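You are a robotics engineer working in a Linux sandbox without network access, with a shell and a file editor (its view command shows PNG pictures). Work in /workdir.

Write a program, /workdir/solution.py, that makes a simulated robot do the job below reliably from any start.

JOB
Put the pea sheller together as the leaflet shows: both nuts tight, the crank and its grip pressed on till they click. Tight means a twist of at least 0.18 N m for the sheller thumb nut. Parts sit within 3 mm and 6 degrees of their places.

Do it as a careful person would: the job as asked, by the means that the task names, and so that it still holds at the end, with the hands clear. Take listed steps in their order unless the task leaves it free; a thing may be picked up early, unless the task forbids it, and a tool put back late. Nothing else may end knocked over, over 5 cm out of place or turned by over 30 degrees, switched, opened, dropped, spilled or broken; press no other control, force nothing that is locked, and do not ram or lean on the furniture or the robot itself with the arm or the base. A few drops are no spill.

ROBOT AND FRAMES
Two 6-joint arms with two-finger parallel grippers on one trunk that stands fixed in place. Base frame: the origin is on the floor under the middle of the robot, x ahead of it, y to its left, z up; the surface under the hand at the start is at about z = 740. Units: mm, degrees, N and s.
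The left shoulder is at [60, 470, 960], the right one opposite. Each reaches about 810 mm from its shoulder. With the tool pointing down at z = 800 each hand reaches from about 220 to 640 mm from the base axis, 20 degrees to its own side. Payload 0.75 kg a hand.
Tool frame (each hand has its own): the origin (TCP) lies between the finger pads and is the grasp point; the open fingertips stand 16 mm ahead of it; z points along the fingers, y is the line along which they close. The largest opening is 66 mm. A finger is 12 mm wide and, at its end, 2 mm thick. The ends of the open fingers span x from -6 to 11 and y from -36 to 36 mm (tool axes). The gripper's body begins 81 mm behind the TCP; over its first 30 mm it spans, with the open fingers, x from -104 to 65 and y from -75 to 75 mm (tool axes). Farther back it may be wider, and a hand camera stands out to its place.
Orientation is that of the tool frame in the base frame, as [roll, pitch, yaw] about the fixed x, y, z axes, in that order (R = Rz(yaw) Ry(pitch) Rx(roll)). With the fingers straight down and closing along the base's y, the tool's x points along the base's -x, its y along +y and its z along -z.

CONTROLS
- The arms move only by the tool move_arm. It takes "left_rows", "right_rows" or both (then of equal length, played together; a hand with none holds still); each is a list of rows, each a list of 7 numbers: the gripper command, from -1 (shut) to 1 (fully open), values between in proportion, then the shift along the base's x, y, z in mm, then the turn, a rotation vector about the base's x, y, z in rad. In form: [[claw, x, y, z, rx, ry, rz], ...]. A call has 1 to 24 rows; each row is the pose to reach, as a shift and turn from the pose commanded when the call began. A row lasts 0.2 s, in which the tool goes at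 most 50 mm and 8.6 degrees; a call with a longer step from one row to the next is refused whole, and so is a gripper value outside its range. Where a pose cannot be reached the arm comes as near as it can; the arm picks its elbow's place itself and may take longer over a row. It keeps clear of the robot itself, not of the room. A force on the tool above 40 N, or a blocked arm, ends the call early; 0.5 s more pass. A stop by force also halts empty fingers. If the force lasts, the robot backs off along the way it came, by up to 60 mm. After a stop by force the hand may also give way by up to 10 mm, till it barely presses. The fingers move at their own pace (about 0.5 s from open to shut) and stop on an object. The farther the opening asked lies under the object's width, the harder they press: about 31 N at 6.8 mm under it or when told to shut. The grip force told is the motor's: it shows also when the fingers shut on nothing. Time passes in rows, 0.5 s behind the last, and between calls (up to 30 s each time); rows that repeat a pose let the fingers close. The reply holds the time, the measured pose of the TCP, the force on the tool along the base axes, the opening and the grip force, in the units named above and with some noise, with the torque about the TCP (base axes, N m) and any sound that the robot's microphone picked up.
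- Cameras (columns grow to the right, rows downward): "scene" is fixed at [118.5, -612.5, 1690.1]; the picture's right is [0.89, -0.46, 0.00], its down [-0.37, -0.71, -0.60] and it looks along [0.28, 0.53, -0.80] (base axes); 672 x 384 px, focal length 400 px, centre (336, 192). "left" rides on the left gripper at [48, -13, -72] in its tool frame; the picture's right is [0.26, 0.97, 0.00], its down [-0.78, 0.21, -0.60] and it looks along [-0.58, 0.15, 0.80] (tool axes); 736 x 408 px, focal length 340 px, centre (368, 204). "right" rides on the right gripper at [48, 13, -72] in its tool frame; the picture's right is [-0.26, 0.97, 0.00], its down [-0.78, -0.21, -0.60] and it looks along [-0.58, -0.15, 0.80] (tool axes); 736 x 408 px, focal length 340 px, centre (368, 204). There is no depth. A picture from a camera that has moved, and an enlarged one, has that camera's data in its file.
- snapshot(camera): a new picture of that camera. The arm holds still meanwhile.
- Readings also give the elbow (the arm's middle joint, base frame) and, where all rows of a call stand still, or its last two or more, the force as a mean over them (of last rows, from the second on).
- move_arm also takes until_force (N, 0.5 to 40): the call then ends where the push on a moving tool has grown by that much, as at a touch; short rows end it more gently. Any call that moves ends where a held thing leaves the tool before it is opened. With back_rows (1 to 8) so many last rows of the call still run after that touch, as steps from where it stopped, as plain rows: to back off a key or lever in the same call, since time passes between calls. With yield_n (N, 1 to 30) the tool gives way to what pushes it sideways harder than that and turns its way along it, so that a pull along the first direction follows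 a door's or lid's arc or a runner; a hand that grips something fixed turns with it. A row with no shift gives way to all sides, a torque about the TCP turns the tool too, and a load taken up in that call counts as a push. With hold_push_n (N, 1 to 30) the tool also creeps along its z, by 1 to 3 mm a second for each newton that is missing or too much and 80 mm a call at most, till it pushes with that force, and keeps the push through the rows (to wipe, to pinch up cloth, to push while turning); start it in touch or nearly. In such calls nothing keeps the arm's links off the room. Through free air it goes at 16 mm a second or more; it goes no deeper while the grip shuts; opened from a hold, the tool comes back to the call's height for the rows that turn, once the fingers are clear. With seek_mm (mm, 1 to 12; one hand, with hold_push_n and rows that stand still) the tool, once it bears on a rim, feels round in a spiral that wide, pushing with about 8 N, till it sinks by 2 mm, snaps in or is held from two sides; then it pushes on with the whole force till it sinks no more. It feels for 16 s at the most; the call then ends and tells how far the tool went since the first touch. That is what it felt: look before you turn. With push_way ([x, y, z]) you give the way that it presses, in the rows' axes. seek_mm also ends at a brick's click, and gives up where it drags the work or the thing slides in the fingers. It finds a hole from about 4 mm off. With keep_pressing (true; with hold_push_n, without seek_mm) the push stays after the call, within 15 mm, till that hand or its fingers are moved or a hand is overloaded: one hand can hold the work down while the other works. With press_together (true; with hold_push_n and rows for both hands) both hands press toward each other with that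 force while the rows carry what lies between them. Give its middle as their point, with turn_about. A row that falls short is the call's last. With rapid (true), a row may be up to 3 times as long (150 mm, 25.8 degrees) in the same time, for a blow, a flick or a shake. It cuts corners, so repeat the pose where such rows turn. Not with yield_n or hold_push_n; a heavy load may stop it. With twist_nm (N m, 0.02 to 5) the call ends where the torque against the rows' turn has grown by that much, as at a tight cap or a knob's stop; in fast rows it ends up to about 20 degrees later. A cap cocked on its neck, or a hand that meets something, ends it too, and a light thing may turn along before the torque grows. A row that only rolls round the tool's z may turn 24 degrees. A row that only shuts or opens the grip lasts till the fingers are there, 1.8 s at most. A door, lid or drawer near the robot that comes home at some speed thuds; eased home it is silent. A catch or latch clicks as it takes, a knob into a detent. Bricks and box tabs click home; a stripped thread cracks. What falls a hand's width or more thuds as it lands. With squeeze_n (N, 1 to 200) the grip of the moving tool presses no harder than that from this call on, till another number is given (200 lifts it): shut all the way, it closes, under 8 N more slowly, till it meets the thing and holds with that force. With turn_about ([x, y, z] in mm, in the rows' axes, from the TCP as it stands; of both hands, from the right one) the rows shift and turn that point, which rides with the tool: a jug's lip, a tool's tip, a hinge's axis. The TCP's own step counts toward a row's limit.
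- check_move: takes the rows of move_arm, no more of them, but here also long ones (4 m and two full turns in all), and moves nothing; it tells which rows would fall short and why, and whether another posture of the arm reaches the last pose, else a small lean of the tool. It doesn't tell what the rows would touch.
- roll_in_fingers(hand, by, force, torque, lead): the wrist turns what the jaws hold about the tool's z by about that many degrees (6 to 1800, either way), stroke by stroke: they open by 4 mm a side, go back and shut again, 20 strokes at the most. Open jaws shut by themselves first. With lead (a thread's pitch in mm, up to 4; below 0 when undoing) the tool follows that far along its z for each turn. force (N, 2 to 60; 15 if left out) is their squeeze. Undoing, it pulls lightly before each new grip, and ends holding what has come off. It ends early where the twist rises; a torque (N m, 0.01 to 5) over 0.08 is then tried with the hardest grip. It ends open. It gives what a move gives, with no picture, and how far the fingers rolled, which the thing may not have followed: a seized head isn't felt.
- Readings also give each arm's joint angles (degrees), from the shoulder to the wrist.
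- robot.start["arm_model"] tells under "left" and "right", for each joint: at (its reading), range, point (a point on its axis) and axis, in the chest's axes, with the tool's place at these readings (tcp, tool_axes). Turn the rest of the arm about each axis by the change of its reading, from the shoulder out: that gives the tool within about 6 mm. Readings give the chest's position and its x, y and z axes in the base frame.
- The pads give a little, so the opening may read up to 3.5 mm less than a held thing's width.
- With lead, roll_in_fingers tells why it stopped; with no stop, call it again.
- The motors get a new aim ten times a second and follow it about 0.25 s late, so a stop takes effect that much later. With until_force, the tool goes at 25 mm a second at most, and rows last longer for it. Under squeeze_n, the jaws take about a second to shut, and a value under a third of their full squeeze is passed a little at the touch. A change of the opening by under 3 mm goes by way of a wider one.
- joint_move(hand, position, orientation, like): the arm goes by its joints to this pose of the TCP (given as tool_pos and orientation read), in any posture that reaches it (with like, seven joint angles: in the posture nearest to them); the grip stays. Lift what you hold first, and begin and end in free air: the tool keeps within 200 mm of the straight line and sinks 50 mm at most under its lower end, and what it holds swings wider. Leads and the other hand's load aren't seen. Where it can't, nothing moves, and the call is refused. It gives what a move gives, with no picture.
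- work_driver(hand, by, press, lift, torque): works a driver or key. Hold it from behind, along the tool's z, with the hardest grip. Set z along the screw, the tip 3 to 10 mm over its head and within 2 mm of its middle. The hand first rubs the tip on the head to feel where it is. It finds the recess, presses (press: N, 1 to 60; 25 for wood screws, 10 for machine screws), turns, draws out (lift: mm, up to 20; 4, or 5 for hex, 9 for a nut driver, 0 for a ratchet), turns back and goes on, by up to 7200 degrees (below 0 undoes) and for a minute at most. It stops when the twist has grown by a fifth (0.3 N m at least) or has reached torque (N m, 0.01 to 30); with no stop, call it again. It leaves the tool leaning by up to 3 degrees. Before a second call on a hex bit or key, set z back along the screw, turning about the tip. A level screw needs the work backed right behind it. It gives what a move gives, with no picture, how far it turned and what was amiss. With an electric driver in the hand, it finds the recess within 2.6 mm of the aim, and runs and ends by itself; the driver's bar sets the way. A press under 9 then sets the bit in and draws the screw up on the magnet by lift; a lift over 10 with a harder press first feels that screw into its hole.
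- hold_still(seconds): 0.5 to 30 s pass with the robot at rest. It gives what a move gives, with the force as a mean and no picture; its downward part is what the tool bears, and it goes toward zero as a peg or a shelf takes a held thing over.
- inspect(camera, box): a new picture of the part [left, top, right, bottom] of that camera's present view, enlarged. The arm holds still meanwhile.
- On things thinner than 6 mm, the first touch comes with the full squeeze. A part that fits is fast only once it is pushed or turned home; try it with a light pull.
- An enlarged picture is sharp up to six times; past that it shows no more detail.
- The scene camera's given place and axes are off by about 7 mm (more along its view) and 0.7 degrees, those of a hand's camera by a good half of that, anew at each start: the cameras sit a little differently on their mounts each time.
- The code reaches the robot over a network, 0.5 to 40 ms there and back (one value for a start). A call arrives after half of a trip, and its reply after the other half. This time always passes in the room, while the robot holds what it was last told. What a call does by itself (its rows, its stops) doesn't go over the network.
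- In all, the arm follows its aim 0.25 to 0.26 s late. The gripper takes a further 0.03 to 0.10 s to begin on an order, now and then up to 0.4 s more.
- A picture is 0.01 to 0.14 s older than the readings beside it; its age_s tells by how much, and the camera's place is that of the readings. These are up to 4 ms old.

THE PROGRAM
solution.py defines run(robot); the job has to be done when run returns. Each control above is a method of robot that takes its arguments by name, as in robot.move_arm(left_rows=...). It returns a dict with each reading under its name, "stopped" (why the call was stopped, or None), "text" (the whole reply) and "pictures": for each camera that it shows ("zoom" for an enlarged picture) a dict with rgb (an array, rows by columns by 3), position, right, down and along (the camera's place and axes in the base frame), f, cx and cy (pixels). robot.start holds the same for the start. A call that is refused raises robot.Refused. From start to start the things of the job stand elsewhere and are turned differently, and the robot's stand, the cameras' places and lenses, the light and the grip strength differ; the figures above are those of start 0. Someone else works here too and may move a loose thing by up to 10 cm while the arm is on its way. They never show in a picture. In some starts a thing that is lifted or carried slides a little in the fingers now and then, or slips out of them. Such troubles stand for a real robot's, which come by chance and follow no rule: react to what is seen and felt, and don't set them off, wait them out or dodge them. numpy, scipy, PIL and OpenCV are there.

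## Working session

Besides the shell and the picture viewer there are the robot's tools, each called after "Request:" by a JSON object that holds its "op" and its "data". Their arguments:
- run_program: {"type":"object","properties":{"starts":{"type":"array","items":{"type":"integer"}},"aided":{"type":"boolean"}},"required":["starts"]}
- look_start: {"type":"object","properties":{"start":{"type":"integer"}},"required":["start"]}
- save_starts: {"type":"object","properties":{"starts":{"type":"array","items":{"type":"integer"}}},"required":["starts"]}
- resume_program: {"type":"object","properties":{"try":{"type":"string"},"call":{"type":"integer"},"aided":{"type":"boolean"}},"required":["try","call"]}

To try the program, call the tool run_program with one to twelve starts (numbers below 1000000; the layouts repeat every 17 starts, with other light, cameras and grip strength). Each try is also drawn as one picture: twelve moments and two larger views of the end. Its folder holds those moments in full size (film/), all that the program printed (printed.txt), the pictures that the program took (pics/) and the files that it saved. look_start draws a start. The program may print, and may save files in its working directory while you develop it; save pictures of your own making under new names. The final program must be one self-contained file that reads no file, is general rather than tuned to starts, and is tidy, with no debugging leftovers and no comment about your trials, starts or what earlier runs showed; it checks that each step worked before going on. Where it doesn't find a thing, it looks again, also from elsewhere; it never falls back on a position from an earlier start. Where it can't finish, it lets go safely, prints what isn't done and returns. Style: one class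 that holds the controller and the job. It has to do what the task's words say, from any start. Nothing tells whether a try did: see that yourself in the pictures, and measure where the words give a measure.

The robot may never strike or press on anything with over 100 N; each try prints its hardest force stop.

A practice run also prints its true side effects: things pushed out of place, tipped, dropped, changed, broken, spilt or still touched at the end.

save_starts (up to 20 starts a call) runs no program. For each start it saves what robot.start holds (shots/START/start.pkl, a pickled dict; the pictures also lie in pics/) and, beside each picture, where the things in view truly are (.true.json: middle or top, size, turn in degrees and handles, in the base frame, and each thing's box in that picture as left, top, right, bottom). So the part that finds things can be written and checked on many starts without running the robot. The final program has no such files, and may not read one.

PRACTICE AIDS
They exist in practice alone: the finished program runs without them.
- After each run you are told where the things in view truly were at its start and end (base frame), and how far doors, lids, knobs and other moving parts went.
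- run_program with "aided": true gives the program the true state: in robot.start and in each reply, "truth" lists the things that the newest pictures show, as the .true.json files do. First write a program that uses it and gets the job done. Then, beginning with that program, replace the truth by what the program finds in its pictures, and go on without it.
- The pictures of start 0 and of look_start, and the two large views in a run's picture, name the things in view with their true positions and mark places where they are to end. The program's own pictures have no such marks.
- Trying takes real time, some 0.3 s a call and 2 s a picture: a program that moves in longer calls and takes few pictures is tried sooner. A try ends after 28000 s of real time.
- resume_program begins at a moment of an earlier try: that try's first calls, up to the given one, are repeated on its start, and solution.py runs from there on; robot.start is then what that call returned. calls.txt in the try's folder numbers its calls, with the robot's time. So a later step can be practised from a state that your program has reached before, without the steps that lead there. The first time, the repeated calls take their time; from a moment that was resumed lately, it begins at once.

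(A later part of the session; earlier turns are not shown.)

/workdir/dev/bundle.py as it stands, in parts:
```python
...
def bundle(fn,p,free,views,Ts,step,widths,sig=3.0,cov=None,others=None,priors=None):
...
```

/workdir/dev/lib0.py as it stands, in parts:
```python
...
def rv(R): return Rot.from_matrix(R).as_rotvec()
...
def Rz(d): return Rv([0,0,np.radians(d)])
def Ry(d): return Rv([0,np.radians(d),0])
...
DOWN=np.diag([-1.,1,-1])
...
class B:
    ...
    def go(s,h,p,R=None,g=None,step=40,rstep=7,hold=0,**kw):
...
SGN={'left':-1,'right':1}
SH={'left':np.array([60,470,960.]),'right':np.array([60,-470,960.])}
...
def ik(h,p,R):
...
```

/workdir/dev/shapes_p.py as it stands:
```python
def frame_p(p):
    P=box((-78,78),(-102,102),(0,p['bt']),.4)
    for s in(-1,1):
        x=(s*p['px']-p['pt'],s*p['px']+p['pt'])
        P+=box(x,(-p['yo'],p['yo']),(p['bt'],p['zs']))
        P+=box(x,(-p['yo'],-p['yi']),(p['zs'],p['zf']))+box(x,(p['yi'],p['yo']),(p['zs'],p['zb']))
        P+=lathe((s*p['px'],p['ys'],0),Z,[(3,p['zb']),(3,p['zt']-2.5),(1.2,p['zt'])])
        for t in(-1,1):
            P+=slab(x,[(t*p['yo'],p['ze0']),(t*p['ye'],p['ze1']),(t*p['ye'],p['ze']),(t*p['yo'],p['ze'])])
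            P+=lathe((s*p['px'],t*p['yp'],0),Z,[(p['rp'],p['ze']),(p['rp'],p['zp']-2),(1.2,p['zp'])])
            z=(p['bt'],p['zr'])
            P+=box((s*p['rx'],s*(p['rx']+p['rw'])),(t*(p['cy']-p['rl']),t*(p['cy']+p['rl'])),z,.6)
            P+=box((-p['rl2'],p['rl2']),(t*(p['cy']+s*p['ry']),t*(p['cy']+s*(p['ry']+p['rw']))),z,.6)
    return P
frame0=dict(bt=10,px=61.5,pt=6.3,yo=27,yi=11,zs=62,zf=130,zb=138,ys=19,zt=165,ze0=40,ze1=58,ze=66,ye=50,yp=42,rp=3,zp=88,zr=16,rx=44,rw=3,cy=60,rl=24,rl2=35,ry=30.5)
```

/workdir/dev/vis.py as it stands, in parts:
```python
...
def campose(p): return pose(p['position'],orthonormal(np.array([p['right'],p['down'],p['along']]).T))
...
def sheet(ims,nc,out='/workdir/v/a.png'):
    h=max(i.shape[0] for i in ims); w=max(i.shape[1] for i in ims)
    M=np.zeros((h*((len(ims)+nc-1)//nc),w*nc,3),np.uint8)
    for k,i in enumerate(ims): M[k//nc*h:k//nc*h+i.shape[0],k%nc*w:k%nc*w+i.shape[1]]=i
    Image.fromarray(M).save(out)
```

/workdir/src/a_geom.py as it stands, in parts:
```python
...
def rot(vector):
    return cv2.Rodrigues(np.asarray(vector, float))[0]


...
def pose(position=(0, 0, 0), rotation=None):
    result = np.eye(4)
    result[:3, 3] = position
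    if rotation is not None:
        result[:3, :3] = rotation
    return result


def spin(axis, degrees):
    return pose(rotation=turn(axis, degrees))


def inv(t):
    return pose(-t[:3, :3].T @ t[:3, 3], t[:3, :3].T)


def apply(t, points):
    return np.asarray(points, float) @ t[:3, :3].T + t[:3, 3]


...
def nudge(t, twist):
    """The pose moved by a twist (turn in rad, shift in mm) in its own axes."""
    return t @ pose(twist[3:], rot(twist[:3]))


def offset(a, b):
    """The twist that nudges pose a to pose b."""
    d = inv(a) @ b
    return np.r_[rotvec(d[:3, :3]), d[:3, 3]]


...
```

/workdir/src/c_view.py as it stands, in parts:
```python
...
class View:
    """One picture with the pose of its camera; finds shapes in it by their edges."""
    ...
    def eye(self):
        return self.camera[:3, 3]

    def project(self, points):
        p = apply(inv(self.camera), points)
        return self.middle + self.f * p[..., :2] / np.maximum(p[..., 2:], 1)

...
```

```bash
cd /workdir; cat > dev/t3.py <<'E'
exec(open('dev/vis.py').read())
from scipy.optimize import least_squares
out=pickle.load(open('dev/cal_fit.pkl','rb'))
def chain(h,q):
    s=-1 if h=='left' else 1
    T=pose([60,-470*s,960]); F=[]
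    for ax,l,a in zip((s*Z,Y,Y,s*Z,Y,s*Z),((0,0,0),(59.5,0,300),(0,0,200),(0,0,100),(0,0,105),(0,0,94.8)),q):
        T=T@spin(ax,a); F.append((T[:3,3],T[:3,:3]@ax)); T=T@pose(l)
    return T,F
def grav(h,q):
    T,F=chain(h,q); ms=[(0.9,(F[1][0]+F[2][0])/2,1),(0.6,F[3][0],2),(0.3,F[4][0],3),(0.9,apply(T,[-10,0,-110]),5)]
    return np.array([sum(ax@np.cross(c-o,[0,0,-9.81*m])/1000 for m,c,k in ms if k>=j) for j,(o,ax) in enumerate(F)])
for k,L in out.items():
    h=k[1]; L=[d for d in L if d['score']>.45]
    G=[grav(h,d['q']) for d in L]
    print(k,len(L),'fk err',np.mean([offset(chain(h,d['q'])[0],d['tool']) for d in L],0)*[57,57,57,1,1,1])
    for name,mask in (('off+cam+base',[1]*6+[1]*6+[0]*4+[1]*6+[0]*4),('+grav',[1]*6+[1]*6+[1]*4+[1]*6+[0]*4),('+lash',[1]*6+[1]*6+[1]*4+[1]*6+[1]*4)):
        mask=np.array(mask)
        def res(x):
            x=x*mask; r=[]
            for d,g in zip(L,G):
                q=d['q']+x[:6]; q[1:5]+=x[12:16]*g[1:5]+x[22:26]*np.tanh(g[1:5]/.05)
                T=pose([60,-470*(1 if h=='right' else -1),960]); B=T@pose(x[19:22],rot(np.radians(x[16:19])))@inv(T)
                C=B@chain(h,q)[0]@inv(chain(h,d['q'])[0])@d['tool']@nudge(inv(d['tool'])@d['C'],np.r_[np.radians(x[6:9]),x[9:12]])
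                Fr=pose([485,25,800]); r.append(offset(inv(C)@Fr,inv(d['Ct'])@Fr)*[57/.15,57/.15,57/.15,2,2,2])
            return np.r_[np.ravel(r),x/np.r_[[2]*6,[.5]*3,[4]*3,[1]*4,[.3]*3,[1]*3,[1]*4]]
        s=least_squares(res,np.zeros(26),loss='soft_l1'); r=s.fun[:-26].reshape(-1,6)*[.15,.15,.15,.5,.5,.5]; x=s.x*mask
        print('  ',name,'rms',r.std(0),'\n      off',x[:6],'cam',x[6:12],'grav',x[12:16],'base',x[16:22],'lash',x[22:])
E
OMP_NUM_THREADS=1 python3 dev/t3.py
```

```text
(12, 'left') 23 fk err [ 0.01 -0.04 -0.04  0.03 -0.01 -0.03]
   off+cam+base rms [0.1  0.16 0.06 0.21 0.2  0.25] 
      off [ 0.82 -0.13 -0.48 -1.86 -1.94  2.47] cam [ 0.02 -0.18 -0.31  0.15 -2.65  0.33] grav [-0.  0. -0.  0.] base [ 0.13  0.29 -0.02 -6.26 -0.1  -0.63] lash [ 0. -0. -0.  0.]
   +grav rms [0.1  0.15 0.06 0.21 0.18 0.3 ] 
      off [ 0.83 -0.19 -0.46 -1.86 -1.96  2.49] cam [ 0.02 -0.18 -0.3   0.1  -2.86  0.68] grav [ 0.01  0.03  0.27 -0.09] base [ 0.    0.17 -0.02 -5.87 -0.35 -0.39] lash [ 0.  0.  0. -0.]
   +lash rms [0.1  0.15 0.06 0.21 0.18 0.29] 
      off [ 0.84 -0.17 -0.29 -1.86 -2.02  2.5 ] cam [ 0.02 -0.18 -0.3   0.08 -2.86  0.66] grav [ 0.01  0.01  0.07 -0.14] base [-0.01  0.18 -0.02 -5.75 -0.4  -0.42] lash [-0.04 -0.07  0.05  0.07]
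(12, 'right') 16 fk err [ 0.   -0.02  0.04 -0.04  0.05 -0.03]
   off+cam+base rms [0.08 0.15 0.06 0.29 0.19 0.27] 
      off [-0.63  0.16 -0.14  1.3   0.76  3.34] cam [ 0.14 -0.64 -0.12 -2.33  1.42  0.95] grav [ 0. -0. -0. -0.] base [ 0.06 -0.06 -0.01  0.18 -0.01 -1.26] lash [ 0. -0.  0. -0.]
   +grav rms [0.08 0.14 0.06 0.26 0.18 0.25] 
      off [-0.64  0.39 -0.09  1.32  0.77  3.33] cam [ 0.13 -0.63 -0.12 -2.33  1.39  1.01] grav [-0.02 -0.04 -0.08  0.01] base [ 0.02 -0.04 -0.01 -0.26 -0.44 -0.86] lash [ 0. -0. -0. -0.]
   +lash rms [0.08 0.14 0.06 0.26 0.18 0.25] 
      off [-0.64  0.32 -0.07  1.32  0.61  3.33] cam [ 0.13 -0.63 -0.12 -2.34  1.39  1.01] grav [-0.02 -0.04 -0.09  0.01] base [ 0.02 -0.04 -0.01 -0.27 -0.45 -0.86] lash [ 0.08 -0.02  0.    0.16]
(29, 'left') 23 fk err [ 0.01 -0.05 -0.04 -0.16  0.01  0.05]
   off+cam+base rms [0.09 0.13 0.07 0.31 0.19 0.29] 
      off [ 0.75 -0.31 -0.43 -1.81 -1.91  1.86] cam [ 0.03  0.15  0.03 -0.2   3.71 -1.12] grav [-0. -0.  0. -0.] base [ 0.25  0.48 -0.02 -8.71  1.22 -0.23] lash [ 0. -0.  0. -0.]
   +grav rms [0.09 0.12 0.07 0.32 0.2  0.31] 
      off [ 0.74 -0.43 -0.41 -1.81 -1.92  1.84] cam [ 0.04  0.16  0.03 -0.3   3.57 -0.88] grav [ 0.02  0.04  0.27 -0.17] base [ 0.12  0.37 -0.02 -8.29  0.72 -0.1 ] lash [ 0.  0.  0. -0.]
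   +lash rms [0.09 0.12 0.07 0.33 0.2  0.31] 
      off [ 0.74 -0.35 -0.31 -1.8  -1.93  1.84] cam [ 0.04  0.16  0.03 -0.3   3.58 -0.88] grav [ 0.02  0.03  0.16 -0.17] base [ 0.12  0.37 -0.02 -8.29  0.71 -0.1 ] lash [-0.09 -0.08  0.03  0.  ]
(29, 'right') 16 fk err [-0.   -0.06  0.05 -0.21  0.01 -0.23]
   off+cam+base rms [0.07 0.14 0.04 0.21 0.08 0.2 ] 
      off [-0.65  0.14 -0.1   1.36  0.76  3.96] cam [ 0.06  0.05  0.14  3.96 -0.97  4.57] grav [ 0.  0.  0. -0.] base [ 0.05  0.06 -0.01 -0.51 -0.33 -0.98] lash [0. 0. 0. 0.]
   +grav rms [0.07 0.14 0.05 0.17 0.08 0.2 ] 
      off [-0.66  0.24  0.23  1.37  0.79  3.94] cam [ 0.06  0.05  0.14  3.97 -0.95  4.48] grav [-0.01 -0.07 -0.02 -0.14] base [ 0.05  0.05 -0.01 -0.56 -0.38 -0.99] lash [-0.  0.  0.  0.]
   +lash rms [0.07 0.14 0.05 0.18 0.08 0.2 ] 
      off [-0.66  0.19  0.2   1.37  0.64  3.94] cam [ 0.06  0.05  0.14  3.96 -0.94  4.47] grav [-0.01 -0.08 -0.05 -0.14] base [ 0.05  0.05 -0.01 -0.57 -0.37 -0.99] lash [0.05 0.05 0.01 0.15]
```

```bash
cd /workdir
cat > dev/e1.py <<'E'
import time
def fk(h,q):
    s=SGN[h]; R=np.eye(3); p=SH[h].copy()
    for M,l in zip((Rz(s*q[0]),Ry(q[1]),Ry(q[2]),Rz(s*q[3]),Ry(q[4]),Rz(s*q[5])),((0,0,0),(59.5,0,300),(0,0,200),(0,0,100),(0,0,105),(0,0,94.8))):
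        R=R@M; p=p+R@l
    return p,R
def run(robot):
    b=B(robot); data=[]; log=[]
    def rec(h,tag,box=None):
        r=robot.snapshot(camera=h) if box is None else robot.inspect(camera=h,box=box)
        data.append(dict(h=h,tag=tag,last={k:v for k,v in b.last.items() if k not in('pictures',)},pic=list(r['pictures'].values())[0]))
    b.go('right',[330,-330,1050]); b.go('left',[330,330,1050])
    for h in ('left','right'):
      for q0 in ([0,0,100,0,80,0],[30,38,42,15,75,-50]):
        q0=np.array(q0,float); p,R=fk(h,q0)
        b.last=robot.joint_move(hand=h,position=list(p),orientation=list(Rot.from_matrix(R).as_euler('xyz',degrees=True))); b.cmd[h]=(p,R)
        for d in (0,3,3.2,3.4,4,3.6,3.2,2.8,2.4,2,1,-2,-2.2,-2.4,-2,-1.6,-1.2,-.8,0,0):
            q=q0+d*np.array([1,-1,1,1,1,1]); b.go(h,*fk(h,q),hold=0)
            qm=ik(h,*b.pose(h))[0]; log.append((h,q0,d,q,qm,b.last[h+'_contact_force'],b.last[h+'_moment']))
      b.go(h,[330,-330*SGN[h],1050],DOWN)
    for h in ('left','right'):
        b.go(h,[470,-330*SGN[h],1150],Ry(-70)@DOWN)
        for g in (1,0.3,-0.4,-1):
            b.go(h,b.cmd[h][0],g=g,hold=4); rec(h,'own')
        b.go(h,[330,-330*SGN[h],1050],DOWN,g=1)
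    b.go('right',[330,-170,1060],Rz(90)@Ry(-70)@DOWN)
    for yaw,g in ((0,1),(-45,1),(-90,1),(-135,1),(-180,1),(-180,-1),(-90,-1),(0,-1),(45,-1)):
        b.go('left',[340,130,1000],Rz(yaw)@DOWN,g=g,hold=3); rec('right','other%d_%d'%(yaw,g),[160,0,576,231])
    pickle.dump((data,log),open('cal.pkl','wb'))
E
cat dev/lib0.py dev/e1.py > solution.py
```

```text
(no output)
```

Request:
{"op": "run_program", "data": {"starts": [12,29]}}

```text
start 12: the program ran to its end; ended at 129 s after 127 calls; force stops 0; side effects: none; picture: runs/009_start12/film.png
truly, at the start (base frame, mm): sheller frame middle [485.0, 25.0, 822.0], turned -90.0 degrees; bronze bearing fork middle [481.0, 239.0, 773.0], turned 118.0 degrees; black pressure block middle [289.0, 459.0, 758.0], turned -140.0 degrees; roller spring middle [351.0, 162.0, 747.0], turned 180.0 degrees; tin pod guide middle [360.0, -374.0, 763.0], turned -78.0 degrees; bronze bearing fork middle [322.0, 529.0, 764.0], turned 140.0 degrees; black pressure block middle [545.0, 528.0, 752.0], turned -104.0 degrees; tin pod guide middle [564.0, -164.0, 763.0], turned -71.0 degrees; white pea catcher middle [327.0, -91.0, 755.0], turned -71.0 degrees; yellow hull catcher middle [312.0, -223.0, 764.0], turned 161.0 degrees; green drive roller middle [552.0, 336.0, 766.0], turned 150.0 degrees; cream top roller middle [486.0, 345.0, 766.0], turned 126.0 degrees; blue bridge plate middle [537.0, -369.0, 761.0], turned 113.0 degrees; sheller thumb nut middle [419.0, 201.0, 757.0], turned -90.0 degrees; sheller crank middle [442.0, -103.0, 754.0], turned -137.0 degrees; black crank grip middle [329.0, 10.0, 760.0], turned 53.0 degrees
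truly, at the end (base frame, mm): sheller frame middle [485.0, 25.0, 822.0], turned -90.0 degrees; bronze bearing fork middle [481.0, 239.0, 773.0], turned 118.0 degrees; roller spring middle [351.0, 162.0, 747.0], turned 180.0 degrees; tin pod guide middle [360.0, -374.0, 763.0], turned -78.0 degrees; black pressure block middle [545.0, 528.0, 752.0], turned -104.0 degrees; roller spring middle [282.0, 82.0, 749.0], turned -76.0 degrees; tin pod guide middle [564.0, -164.0, 763.0], turned -71.0 degrees; white pea catcher middle [327.0, -91.0, 755.0], turned -71.0 degrees; yellow hull catcher middle [312.0, -223.0, 764.0], turned 161.0 degrees; green drive roller middle [552.0, 336.0, 766.0], turned 150.0 degrees; cream top roller middle [486.0, 345.0, 766.0], turned 126.0 degrees; blue bridge plate middle [537.0, -369.0, 761.0], turned 113.0 degrees; sheller thumb nut middle [287.0, 200.0, 757.0], turned -157.0 degrees; sheller thumb nut middle [419.0, 201.0, 757.0], turned -90.0 degrees; sheller crank middle [442.0, -103.0, 754.0], turned -137.0 degrees; black crank grip middle [329.0, 10.0, 760.0], turned 53.0 degrees

start 29: the program ran to its end; ended at 127 s after 127 calls; force stops 0; side effects: none; picture: runs/009_start29/film.png
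truly, at the start (base frame, mm): sheller frame middle [485.0, 25.0, 822.0], turned -90.0 degrees; bronze bearing fork middle [481.0, 239.0, 773.0], turned 118.0 degrees; roller spring middle [351.0, 162.0, 747.0], turned 180.0 degrees; tin pod guide middle [360.0, -373.0, 763.0], turned -78.0 degrees; roller spring middle [282.0, 82.0, 749.0], turned -76.0 degrees; tin pod guide middle [564.0, -164.0, 763.0], turned -71.0 degrees; white pea catcher middle [327.0, -91.0, 755.0], turned -71.0 degrees; yellow hull catcher middle [312.0, -223.0, 764.0], turned 161.0 degrees; green drive roller middle [551.0, 336.0, 766.0], turned 150.0 degrees; cream top roller middle [486.0, 345.0, 766.0], turned 126.0 degrees; blue bridge plate middle [537.0, -369.0, 761.0], turned 113.0 degrees; sheller thumb nut middle [287.0, 200.0, 757.0], turned -157.0 degrees; sheller thumb nut middle [419.0, 201.0, 757.0], turned -90.0 degrees; sheller crank middle [442.0, -103.0, 754.0], turned -137.0 degrees; black crank grip middle [329.0, 10.0, 760.0], turned 53.0 degrees; sheller guide board middle [454.0, -282.0, 759.0], turned -91.0 degrees
truly, at the end (base frame, mm): sheller frame middle [485.0, 25.0, 822.0], turned -90.0 degrees; bronze bearing fork middle [481.0, 239.0, 773.0], turned 118.0 degrees; black pressure block middle [289.0, 460.0, 758.0], turned -140.0 degrees; tin pod guide middle [360.0, -373.0, 763.0], turned -78.0 degrees; bronze bearing fork middle [322.0, 529.0, 764.0], turned 140.0 degrees; black pressure block middle [545.0, 528.0, 752.0], turned -104.0 degrees; tin pod guide middle [564.0, -164.0, 763.0], turned -71.0 degrees; white pea catcher middle [327.0, -91.0, 755.0], turned -71.0 degrees; yellow hull catcher middle [312.0, -223.0, 764.0], turned 161.0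 degrees; cream top roller middle [486.0, 345.0, 766.0], turned 126.0 degrees; blue bridge plate middle [537.0, -369.0, 761.0], turned 113.0 degrees; sheller thumb nut middle [287.0, 200.0, 757.0], turned -157.0 degrees; sheller crank middle [442.0, -103.0, 754.0], turned -137.0 degrees; sheller roller board middle [437.0, 322.0, 759.0], turned -87.0 degrees; sheller guide board middle [454.0, -282.0, 759.0], turned -91.0 degrees; pea sheller leaflet middle [748.0, 57.0, 873.0], turned -92.0 degrees
```

```bash
cd /workdir; cat > dev/t4.py <<'E'
exec(open('dev/vis.py').read())
data,log=pickle.load(open('runs/009_start12/cal.pkl','rb'))
for h,q0,d,q,qm,F,M in log[:40]: print(h[0],'%4.1f'%d,(q-qm)*[1,-1,1,1,1,1],F,M)
for s in (12,29):
  data,log=pickle.load(open(f'runs/009_start{s}/cal.pkl','rb'))
  for k in range(4):
    E=np.array([(l[3]-l[4])*[1,-1,1,1,1,1] for l in log[20*k:20*k+20]])
    print(s,log[20*k][0],'fw',E[1],E[3],'bw',E[11],E[13])
data,log=pickle.load(open('runs/009_start12/cal.pkl','rb'))
sheet([d['pic']['rgb'][::-1,::-1][:,100:-100] for d in data[8:]],3)
E
python3 dev/t4.py
```

```text
l  0.0 [-0.19  0.   -0.86 -0.1  -0.24 -0.07] [-4.6, -0.8, -0.2] [0.0, 0.11, 0.01]
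l  3.0 [0.31 1.97 0.2  0.35 0.4  0.35] [5.2, 0.1, 0.8] [0.02, -0.16, 0.0]
l  3.2 [0.02 1.66 0.04 0.3  0.38 0.09] [5.0, 0.5, 0.6] [0.04, -0.15, -0.01]
l  3.4 [0.06 1.8  0.05 0.37 0.33 0.13] [4.9, -0.2, 0.0] [-0.01, -0.1, 0.01]
l  4.0 [0.1  1.8  0.15 0.37 0.18 0.2 ] [4.8, -1.0, 0.4] [0.03, -0.1, -0.05]
l  3.6 [-0.23  1.37 -0.27 -0.03 -0.23 -0.23] [2.0, -0.9, 0.7] [-0.03, 0.08, 0.02]
l  3.2 [-0.26  1.   -0.66 -0.15  0.05 -0.25] [0.8, 0.0, 0.0] [-0.01, 0.12, 0.03]
l  2.8 [-0.2   0.55 -1.   -0.19 -0.09 -0.22] [-3.2, -0.2, -0.7] [0.0, 0.09, 0.03]
l  2.4 [-0.23  0.15 -0.99 -0.12 -0.13 -0.3 ] [-3.8, 0.3, -1.6] [-0.02, 0.12, -0.02]
l  2.0 [-0.09  0.2  -0.7  -0.27 -0.42 -0.19] [-3.5, -0.4, -2.0] [-0.05, 0.11, -0.02]
l  1.0 [-0.23  0.1  -0.8  -0.16 -0.48  0.05] [-4.2, 0.7, -0.2] [-0.06, 0.12, 0.02]
l -2.0 [-0.28  0.07 -0.72 -0.18 -0.65 -0.24] [-4.9, -0.3, -0.9] [-0.08, 0.13, 0.03]
l -2.2 [-0.11  0.11 -0.61 -0.19 -0.61 -0.21] [-4.5, -0.2, -1.0] [0.0, 0.12, -0.02]
l -2.4 [-0.04  0.05 -0.76 -0.31 -0.4  -0.18] [-5.3, 0.1, -2.2] [0.0, 0.14, 0.03]
l -2.0 [ 0.08  0.43 -0.42  0.1   0.13 -0.06] [-1.3, -0.3, -0.7] [0.01, -0.15, 0.03]
l -1.6 [ 0.07  0.84 -0.01  0.31  0.3  -0.02] [1.0, 1.3, 1.0] [0.04, -0.15, 0.0]
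l -1.2 [0.26 1.22 0.21 0.12 0.04 0.31] [3.5, 0.1, 2.1] [0.01, -0.14, 0.0]
l -0.8 [ 0.2   1.61  0.28  0.23 -0.04  0.31] [4.1, 0.4, 1.2] [0.06, -0.12, -0.02]
l  0.0 [0.21 2.05 0.27 0.21 0.18 0.07] [4.3, 0.8, 0.1] [0.04, -0.09, -0.02]
l  0.0 [0.18 2.05 0.24 0.21 0.1  0.04] [5.6, 0.2, 0.7] [0.02, -0.1, -0.03]
l  0.0 [ 0.09  0.1  -1.25  0.21  0.03 -0.07] [-6.6, 3.6, -2.0] [0.09, 0.11, -0.06]
l  3.0 [0.17 2.89 0.44 0.47 0.14 0.05] [8.2, -4.4, 1.7] [-0.02, -0.1, 0.04]
l  3.2 [ 0.17  2.81 -0.21  0.39  0.31  0.04] [9.0, -5.6, 1.7] [0.03, 0.0, 0.02]
l  3.4 [ 0.2   2.96 -0.    0.31  0.01  0.31] [6.7, -3.9, 1.4] [-0.03, -0.15, 0.04]
l  4.0 [ 0.2   3.14  0.52  0.3  -0.23  0.29] [8.5, -4.4, 1.7] [-0.02, -0.11, 0.05]
l  3.6 [-0.06  2.76  0.19 -0.14 -0.72  0.  ] [3.5, -2.0, 0.8] [0.06, 0.05, -0.03]
l  3.2 [-0.09  2.34 -0.24 -0.14 -0.54 -0.22] [-1.2, 0.7, -1.5] [-0.02, 0.0, -0.02]
l  2.8 [-0.11  1.99 -0.51 -0.13 -0.43 -0.13] [0.0, -0.7, -0.6] [0.04, 0.09, -0.03]
l  2.4 [-0.11  1.53 -0.71 -0.16 -0.68 -0.31] [-3.9, 3.3, -1.7] [0.01, 0.12, -0.03]
l  2.0 [-0.11  1.26 -0.52 -0.09 -0.71 -0.33] [-5.8, 2.9, -2.7] [0.02, 0.1, -0.03]
l  1.0 [-0.1   0.38 -0.67 -0.2  -0.68 -0.07] [-7.5, 4.7, -2.9] [0.04, 0.12, -0.07]
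l -2.0 [-0.19  0.21 -1.09  0.02 -0.37 -0.4 ] [-8.3, 4.4, -1.6] [0.04, 0.12, -0.04]
l -2.2 [-0.17  0.23 -1.   -0.08 -0.17 -0.12] [-8.1, 4.4, -1.7] [0.03, 0.11, 0.0]
l -2.4 [-0.14  0.67 -0.26  0.03 -0.67 -0.11] [-6.3, 3.0, -1.6] [0.03, 0.13, -0.03]
l -2.0 [ 0.22  0.84 -0.55  0.26  0.21  0.09] [-1.6, 1.5, -0.8] [-0.02, -0.09, 0.02]
l -1.6 [ 0.12  1.25 -0.31  0.34  0.5   0.42] [5.2, -3.1, 1.7] [0.0, -0.08, 0.03]
l -1.2 [ 0.1   1.7  -0.48  0.4   0.17  0.16] [-2.2, 1.2, -0.3] [-0.06, -0.11, 0.05]
l -0.8 [ 0.11  2.   -0.93  0.45  0.42  0.15] [7.9, -4.4, 2.0] [0.1, 0.04, -0.02]
l  0.0 [ 0.12  2.68 -0.42  0.25  0.65  0.33] [9.5, -4.8, 1.9] [0.0, -0.1, 0.04]
l  0.0 [ 0.1   2.64 -0.49  0.23  0.63  0.23] [7.4, -4.1, 1.7] [0.0, -0.13, 0.03]
12 left fw [0.31 1.97 0.2  0.35 0.4  0.35] [0.06 1.8  0.05 0.37 0.33 0.13] bw [-0.28  0.07 -0.72 -0.18 -0.65 -0.24] [-0.04  0.05 -0.76 -0.31 -0.4  -0.18]
12 left fw [0.17 2.89 0.44 0.47 0.14 0.05] [ 0.2   2.96 -0.    0.31  0.01  0.31] bw [-0.19  0.21 -1.09  0.02 -0.37 -0.4 ] [-0.14  0.67 -0.26  0.03 -0.67 -0.11]
12 right fw [0.19 1.99 0.07 0.43 0.55 0.13] [0.09 1.99 0.24 0.36 0.12 0.15] bw [-0.26 -0.   -0.91 -0.08 -0.53 -0.34] [-0.1   0.06 -0.76 -0.22 -0.1  -0.26]
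12 right fw [0.   3.16 0.4  0.52 0.21 0.17] [ 0.17  3.08  0.08  0.1  -0.31  0.16] bw [-0.04  0.11 -1.28 -0.34 -0.26  0.08] [-0.04  0.33 -0.77 -0.06 -0.25 -0.01]
29 left fw [0.31 2.01 0.2  0.22 0.45 0.08] [ 0.18  1.94  0.13  0.14  0.3  -0.02] bw [-0.05 -0.09 -1.18 -0.1   0.16  0.05] [-0.11  0.08 -0.83 -0.22  0.1  -0.08]
29 left fw [0.11 3.01 0.13 0.61 0.42 0.1 ] [0.22 2.93 0.03 0.36 0.15 0.12] bw [-0.04  0.1  -1.09 -0.   -0.59 -0.17] [-0.    0.68 -0.4  -0.16 -0.22  0.02]
29 right fw [0.33 2.16 0.53 0.22 0.07 0.18] [ 0.2   1.94  0.31  0.15  0.12 -0.01] bw [-0.26 -0.31 -1.03 -0.19 -0.51 -0.22] [-0.17 -0.08 -0.89 -0.12 -0.19 -0.06]
29 right fw [ 0.03  2.87 -0.45  0.51  0.63  0.27] [ 0.02  2.48 -0.91  0.43  0.86  0.15] bw [-0.13 -0.45 -2.66 -0.03  0.62  0.04] [-0.06  0.32 -1.04 -0.34  0.03  0.16]
```

View /workdir/v/a.png

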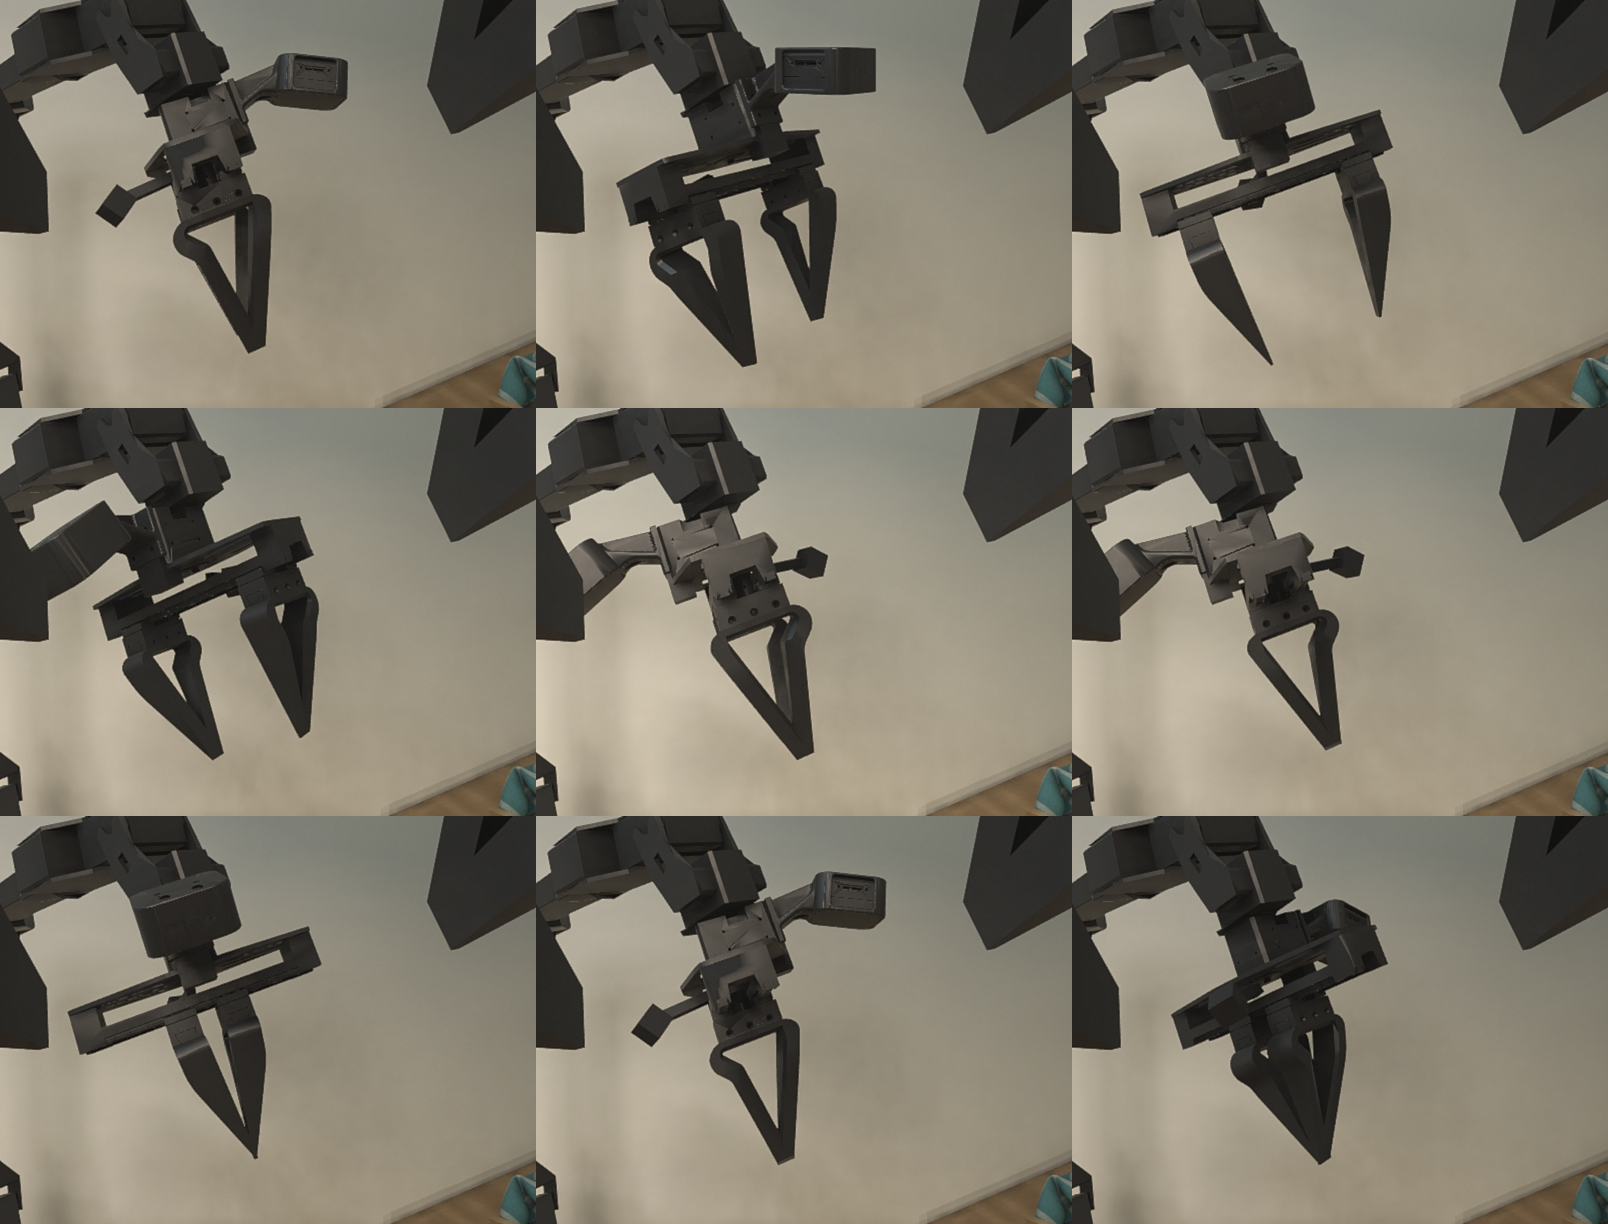

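```bash
cd /workdir; cat >> dev/lib0.py <<'E'
def fk(h,q):
    s=SGN[h]; R=np.eye(3); p=SH[h].copy()
    for M,l in zip((Rz(s*q[0]),Ry(q[1]),Ry(q[2]),Rz(s*q[3]),Ry(q[4]),Rz(s*q[5])),((0,0,0),(59.5,0,300),(0,0,200),(0,0,100),(0,0,105),(0,0,94.8))):
        R=R@M; p=p+R@l
    return p,R
E
cat > dev/e1.py <<'E'
def run(robot):
    np.set_printoptions(precision=2,suppress=True,linewidth=200)
    b=B(robot); h='left'; out=open('o.txt','w')
    b.go('right',[330,-330,1050]); b.go('left',[330,330,1050])
    q0=np.array([20,25,65,15,75,-50.]); p,R=fk(h,q0)
    b.last=robot.joint_move(hand=h,position=list(p),orientation=list(Rot.from_matrix(R).as_euler('xyz',degrees=True))); b.cmd[h]=(p,R)
    for j,st,pre in ((0,.04,1),(1,.06,2),(1,-.06,-3),(2,.06,2),(4,.08,1.5),(3,.08,1.5)):
        q0[j]+=pre; b.go(h,*fk(h,q0),hold=2); Q=[ik(h,*b.pose(h))[0]]; F=[]; PP=[b.pose(h)[0]]
        for k in range(16):
            q0[j]+=st; b.go(h,*fk(h,q0)); Q.append(ik(h,*b.pose(h))[0]); PP.append(b.pose(h)[0])
        Q=np.array(Q); print('J',j,st,(Q-Q[0])[1:,j],'others',np.ptp(Q,axis=0),file=out)
        print('   dist',np.linalg.norm(np.array(PP)-PP[0],axis=1)[1:],file=out)
    # slow ramps of all joints
    for rep in range(6):
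        d=np.array([1,1,1,1,1,1])*(1 if rep<3 else -1)*1.5
        p0,R0=b.cmd[h]; rows=[]
        for k in range(8):
            p,R=fk(h,q0+d*(k+1)/8); rows.append([1]+list(p-p0)+list(rv(R@R0.T)))
        q0+=d; b.last=robot.move_arm(left_rows=rows); b.cmd[h]=(p,R); e=q0-ik(h,*b.pose(h))[0]
        b.last=robot.hold_still(seconds=1); print('ramp',e,q0-ik(h,*b.pose(h))[0],file=out)
    # dither
    for rep in range(6):
        q0+=np.array([1,1,1,1,1,1])*(1 if rep%2 else -1)*3; b.go(h,*fk(h,q0))
        p0,R0=b.cmd[h]; rows=[]
        for k in range(16):
            p,R=fk(h,q0+np.array([.5,2.,1.2,.7,.7,.7])*(-1)**k*(1-(k+1)/16)); rows.append([1]+list(p-p0)+list(rv(R@R0.T)))
        b.last=robot.move_arm(left_rows=rows); print('dither',q0-ik(h,*b.pose(h))[0],b.pose(h)[0]-p0,file=out)
    out.close()
E
cat dev/lib0.py dev/e1.py > solution.py
```

```text
(no output)
```

Request:
{"op": "run_program", "data": {"starts": [12]}}

```text
start 12: the program ran to its end; ended at 133 s after 129 calls; force stops 0; side effects: none; picture: runs/010_start12/film.png
truly, at the start (base frame, mm): sheller frame middle [485.0, 25.0, 822.0], turned -90.0 degrees; bronze bearing fork middle [481.0, 239.0, 773.0], turned 118.0 degrees; black pressure block middle [289.0, 459.0, 758.0], turned -140.0 degrees; roller spring middle [351.0, 162.0, 747.0], turned 180.0 degrees; tin pod guide middle [360.0, -374.0, 763.0], turned -78.0 degrees; bronze bearing fork middle [322.0, 529.0, 764.0], turned 140.0 degrees; black pressure block middle [545.0, 528.0, 752.0], turned -104.0 degrees; tin pod guide middle [564.0, -164.0, 763.0], turned -71.0 degrees; white pea catcher middle [327.0, -91.0, 755.0], turned -71.0 degrees; yellow hull catcher middle [312.0, -223.0, 764.0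], turned 161.0 degrees; green drive roller middle [552.0, 336.0, 766.0], turned 150.0 degrees; cream top roller middle [486.0, 345.0, 766.0], turned 126.0 degrees; blue bridge plate middle [537.0, -369.0, 761.0], turned 113.0 degrees; sheller thumb nut middle [419.0, 201.0, 757.0], turned -90.0 degrees; sheller crank middle [442.0, -103.0, 754.0], turned -137.0 degrees; black crank grip middle [329.0, 10.0, 760.0], turned 53.0 degrees
truly, at the end (base frame, mm): sheller frame middle [485.0, 25.0, 822.0], turned -90.0 degrees; bronze bearing fork middle [481.0, 239.0, 773.0], turned 118.0 degrees; black pressure block middle [289.0, 459.0, 758.0], turned -140.0 degrees; roller spring middle [351.0, 162.0, 747.0], turned 180.0 degrees; tin pod guide middle [360.0, -374.0, 763.0], turned -78.0 degrees; bronze bearing fork middle [322.0, 529.0, 764.0], turned 140.0 degrees; black pressure block middle [545.0, 528.0, 752.0], turned -104.0 degrees; roller spring middle [282.0, 82.0, 749.0], turned -76.0 degrees; tin pod guide middle [564.0, -164.0, 763.0], turned -71.0 degrees; white pea catcher middle [327.0, -91.0, 755.0], turned -71.0 degrees; yellow hull catcher middle [312.0, -223.0, 764.0], turned 161.0 degrees; green drive roller middle [552.0, 336.0, 766.0], turned 150.0 degrees; cream top roller middle [486.0, 345.0, 766.0], turned 126.0 degrees; blue bridge plate middle [537.0, -369.0, 761.0], turned 113.0 degrees; sheller thumb nut middle [287.0, 200.0, 757.0], turned -157.0 degrees; sheller thumb nut middle [419.0, 201.0, 757.0], turned -90.0 degrees
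```

```bash
cd /workdir; cat runs/010_start12/o.txt
```

```text
J 0 0.04 [0.   0.01 0.14 0.15 0.16 0.17 0.29 0.29 0.29 0.3  0.4  0.41 0.42 0.5  0.51 0.51] others [0.51 0.16 0.19 0.05 0.1  0.22]
   dist [0.   0.1  1.34 1.43 1.53 1.63 2.7  2.81 2.82 2.94 3.86 3.98 4.1  4.71 4.81 4.86]
J 1 0.06 [ 0.01 -0.01  0.09  0.25  0.19  0.25  0.3   0.29  0.34  0.29  0.33  0.68  0.78  0.79  0.79  0.8 ] others [0.12 0.82 0.33 0.17 0.47 0.18]
   dist [0.24 0.58 0.81 2.1  2.31 2.5  2.77 3.08 3.37 3.92 4.2  7.82 8.51 8.71 8.91 9.01]
J 1 -0.06 [-0.   -0.03  0.01  0.02 -0.03 -0.11 -0.13 -0.18 -0.52 -0.52 -0.52 -0.62 -0.64 -0.63 -0.64 -0.88] others [0.08 0.9  0.33 0.18 0.38 0.23]
   dist [ 0.14  0.36  0.86  1.08  1.36  1.62  1.95  2.42  5.58  5.77  6.07  6.29  6.63  6.9   7.24 10.09]
J 2 0.06 [0.07 0.12 0.15 0.42 0.44 0.49 0.62 0.52 0.5  0.53 0.58 0.69 0.66 1.   1.22 1.11] others [0.07 0.41 1.22 0.43 0.35 0.16]
   dist [0.93 0.9  0.95 1.96 2.01 2.31 2.6  2.89 2.84 2.87 2.95 3.41 3.54 4.5  5.5  5.53]
J 4 0.08 [ 0.   -0.04 -0.06 -0.05  0.65  0.53  0.52  0.6   0.92  0.85  0.85  0.87  1.16  1.43  1.35  1.39] others [0.04 0.27 0.56 0.38 1.49 0.37]
   dist [1.36 1.55 1.64 2.08 4.35 4.3  4.38 4.51 5.27 5.2  5.25 5.22 6.39 6.88 6.84 6.81]
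J 3 0.08 [0.08 0.08 0.36 0.36 0.36 0.35 0.37 0.53 0.74 0.74 0.74 1.1  1.09 1.17 1.17 1.18] others [0.06 0.31 0.21 1.18 0.43 0.16]
   dist [0.2  0.3  1.14 1.21 1.27 1.4  1.48 2.67 3.12 3.18 3.18 4.19 4.39 4.5  4.5  4.48]
ramp [ 0.25  0.44 -1.36  0.11  0.72  0.24] [ 0.11  0.37 -1.31  0.22  0.47 -0.05]
ramp [ 0.09  0.45 -1.09  0.54  0.78  0.22] [ 0.07  0.4  -1.13  0.33  0.69  0.18]
ramp [ 0.22  0.26 -0.86  0.24  0.54  0.33] [ 0.18  0.19 -0.93  0.22  0.54  0.32]
ramp [-0.15 -1.34 -1.43  0.12 -0.18  0.02] [-0.11 -1.3  -1.33  0.13 -0.19  0.04]
ramp [-0.18 -2.22 -1.65 -0.05 -0.01  0.17] [-0.06 -2.12 -1.62 -0.13  0.04  0.3 ]
ramp [-0.07 -2.02 -1.86 -0.   -0.05  0.08] [-0.04 -1.8  -1.75 -0.05  0.14  0.26]
dither [ 0.03 -1.34 -1.61  0.17  0.33  0.22] [ -1.26   1.39 -22.33]
dither [ 0.02 -0.5  -1.51  0.07  0.2   0.22] [ -3.82   1.98 -13.22]
dither [ 0.08 -1.27 -1.52  0.17  0.15  0.22] [ -1.46   1.89 -21.23]
dither [ 0.02 -0.39 -1.63  0.09  0.05  0.21] [ -4.72   2.38 -12.92]
dither [ 0.21 -0.94 -1.61  0.06  0.28  0.39] [ -1.36   2.79 -18.53]
dither [ 0.07 -0.67 -1.37  0.33  0.08  0.01] [ -3.12   3.08 -14.22]
```

```bash
cd /workdir
cat > dev/t5.py <<'E'
exec(open('dev/vis.py').read()); exec(open('dev/bundle.py').read())
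def chain(h,q):
    s=-1 if h=='left' else 1
    T=pose([60,-470*s,960])
    for ax,l,a in zip((s*Z,Y,Y,s*Z,Y,s*Z),((0,0,0),(59.5,0,300),(0,0,200),(0,0,100),(0,0,105),(0,0,94.8)),q): T=T@spin(ax,a)@pose(l)
    return T
CAL={(12,'left'):([0.82,-0.13,-0.48,-1.86,-1.94,2.47],[0.02,-0.18,-0.31,0.15,-2.65,0.33]),(12,'right'):([-0.63,0.16,-0.14,1.3,0.76,3.34],[0.14,-0.64,-0.12,-2.33,1.42,0.95]),
(29,'left'):([0.75,-0.31,-0.43,-1.81,-1.91,1.86],[0.03,0.15,0.03,-0.2,3.71,-1.12]),(29,'right'):([-0.65,0.14,-0.1,1.36,0.76,3.96],[0.06,0.05,0.14,3.96,-0.97,4.57])}
def tools(s,L,h):
    q=np.delete(L[h+'_joint angles'],2); rd=pose(L[h+'_tool_pos'],Rotation.from_euler('xyz',L[h+'_orientation'],degrees=True).as_matrix())
    return rd,chain(h,q+CAL[s,h][0])@inv(chain(h,q))@rd
def load(s):
    data,log=pickle.load(open(f'runs/009_start{s}/cal.pkl','rb')); out=[]
    for d in data:
        h=d['h']; rd,tt=tools(s,d['last'],h); c=CAL[s,h][1]
        M=nudge(inv(rd)@campose(d['pic']),np.r_[np.radians(c[:3]),c[3:]]); v=View(d['pic'],tt@M)
        g=h if d['tag']=='own' else 'left'
        if d['tag']=='own' and d['last'][h+'_width']>60: print(s,h,M[:3].ravel())
        out.append((v,tools(s,d['last'],g)[1],d['last'][g+'_width'],d['tag']))
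    return out
if __name__=='__main__':
    D=load(12); load(29); print([d[2] for d in D])
    ims=[]
    for k in (8,10,14):
        v,T,w,tag=D[k]; im=cv2.resize(v.rgb,None,fx=2,fy=2,interpolation=cv2.INTER_CUBIC); im=np.clip(im.astype(float)*1.8,0,255).astype(np.uint8)
        for a in range(-120,81,10):
            for z in range(-180,21,10):
                P=[a,-33 if apply(inv(T),v.eye)[1]<0 else 33,z] if k==8 else [0,a,z]
                u=(v.project(apply(T,P))+.5)*2-.5; cv2.circle(im,tuple((u*16).astype(int)),40 if (a%50==0 and z%50==0) else 18,(255,0,0) if a and z else (0,255,0),-1,cv2.LINE_AA,4)
        ims.append(im[::-1,::-1][:,330:950])
    sheet(ims,3)
    sheet([np.clip(D[k][0].rgb*2.,0,255).astype(np.uint8) for k in (0,1,3,4)],2,'v/b.png')
E
python3 dev/t5.py
```

```text
12 left [  0.26  -0.78  -0.58  51.09   0.97   0.21   0.15 -11.93   0.    -0.6    0.8  -71.3 ]
12 right [ -0.26  -0.78  -0.57  46.35   0.97  -0.2   -0.16   9.61   0.01  -0.59   0.8  -72.97]
29 left [  0.26  -0.78  -0.58  46.31   0.97   0.2    0.15 -13.76  -0.    -0.6    0.8  -73.89]
29 right [ -0.26  -0.77  -0.58  44.56   0.97  -0.21  -0.15  16.52  -0.    -0.6    0.8  -68.14]
[65.9, 42.8, 20.2, 0.2, 66.1, 42.9, 20.0, 0.0, 66.2, 66.2, 66.2, 66.2, 66.2, 0.0, 0.0, 0.0, 0.0]
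```

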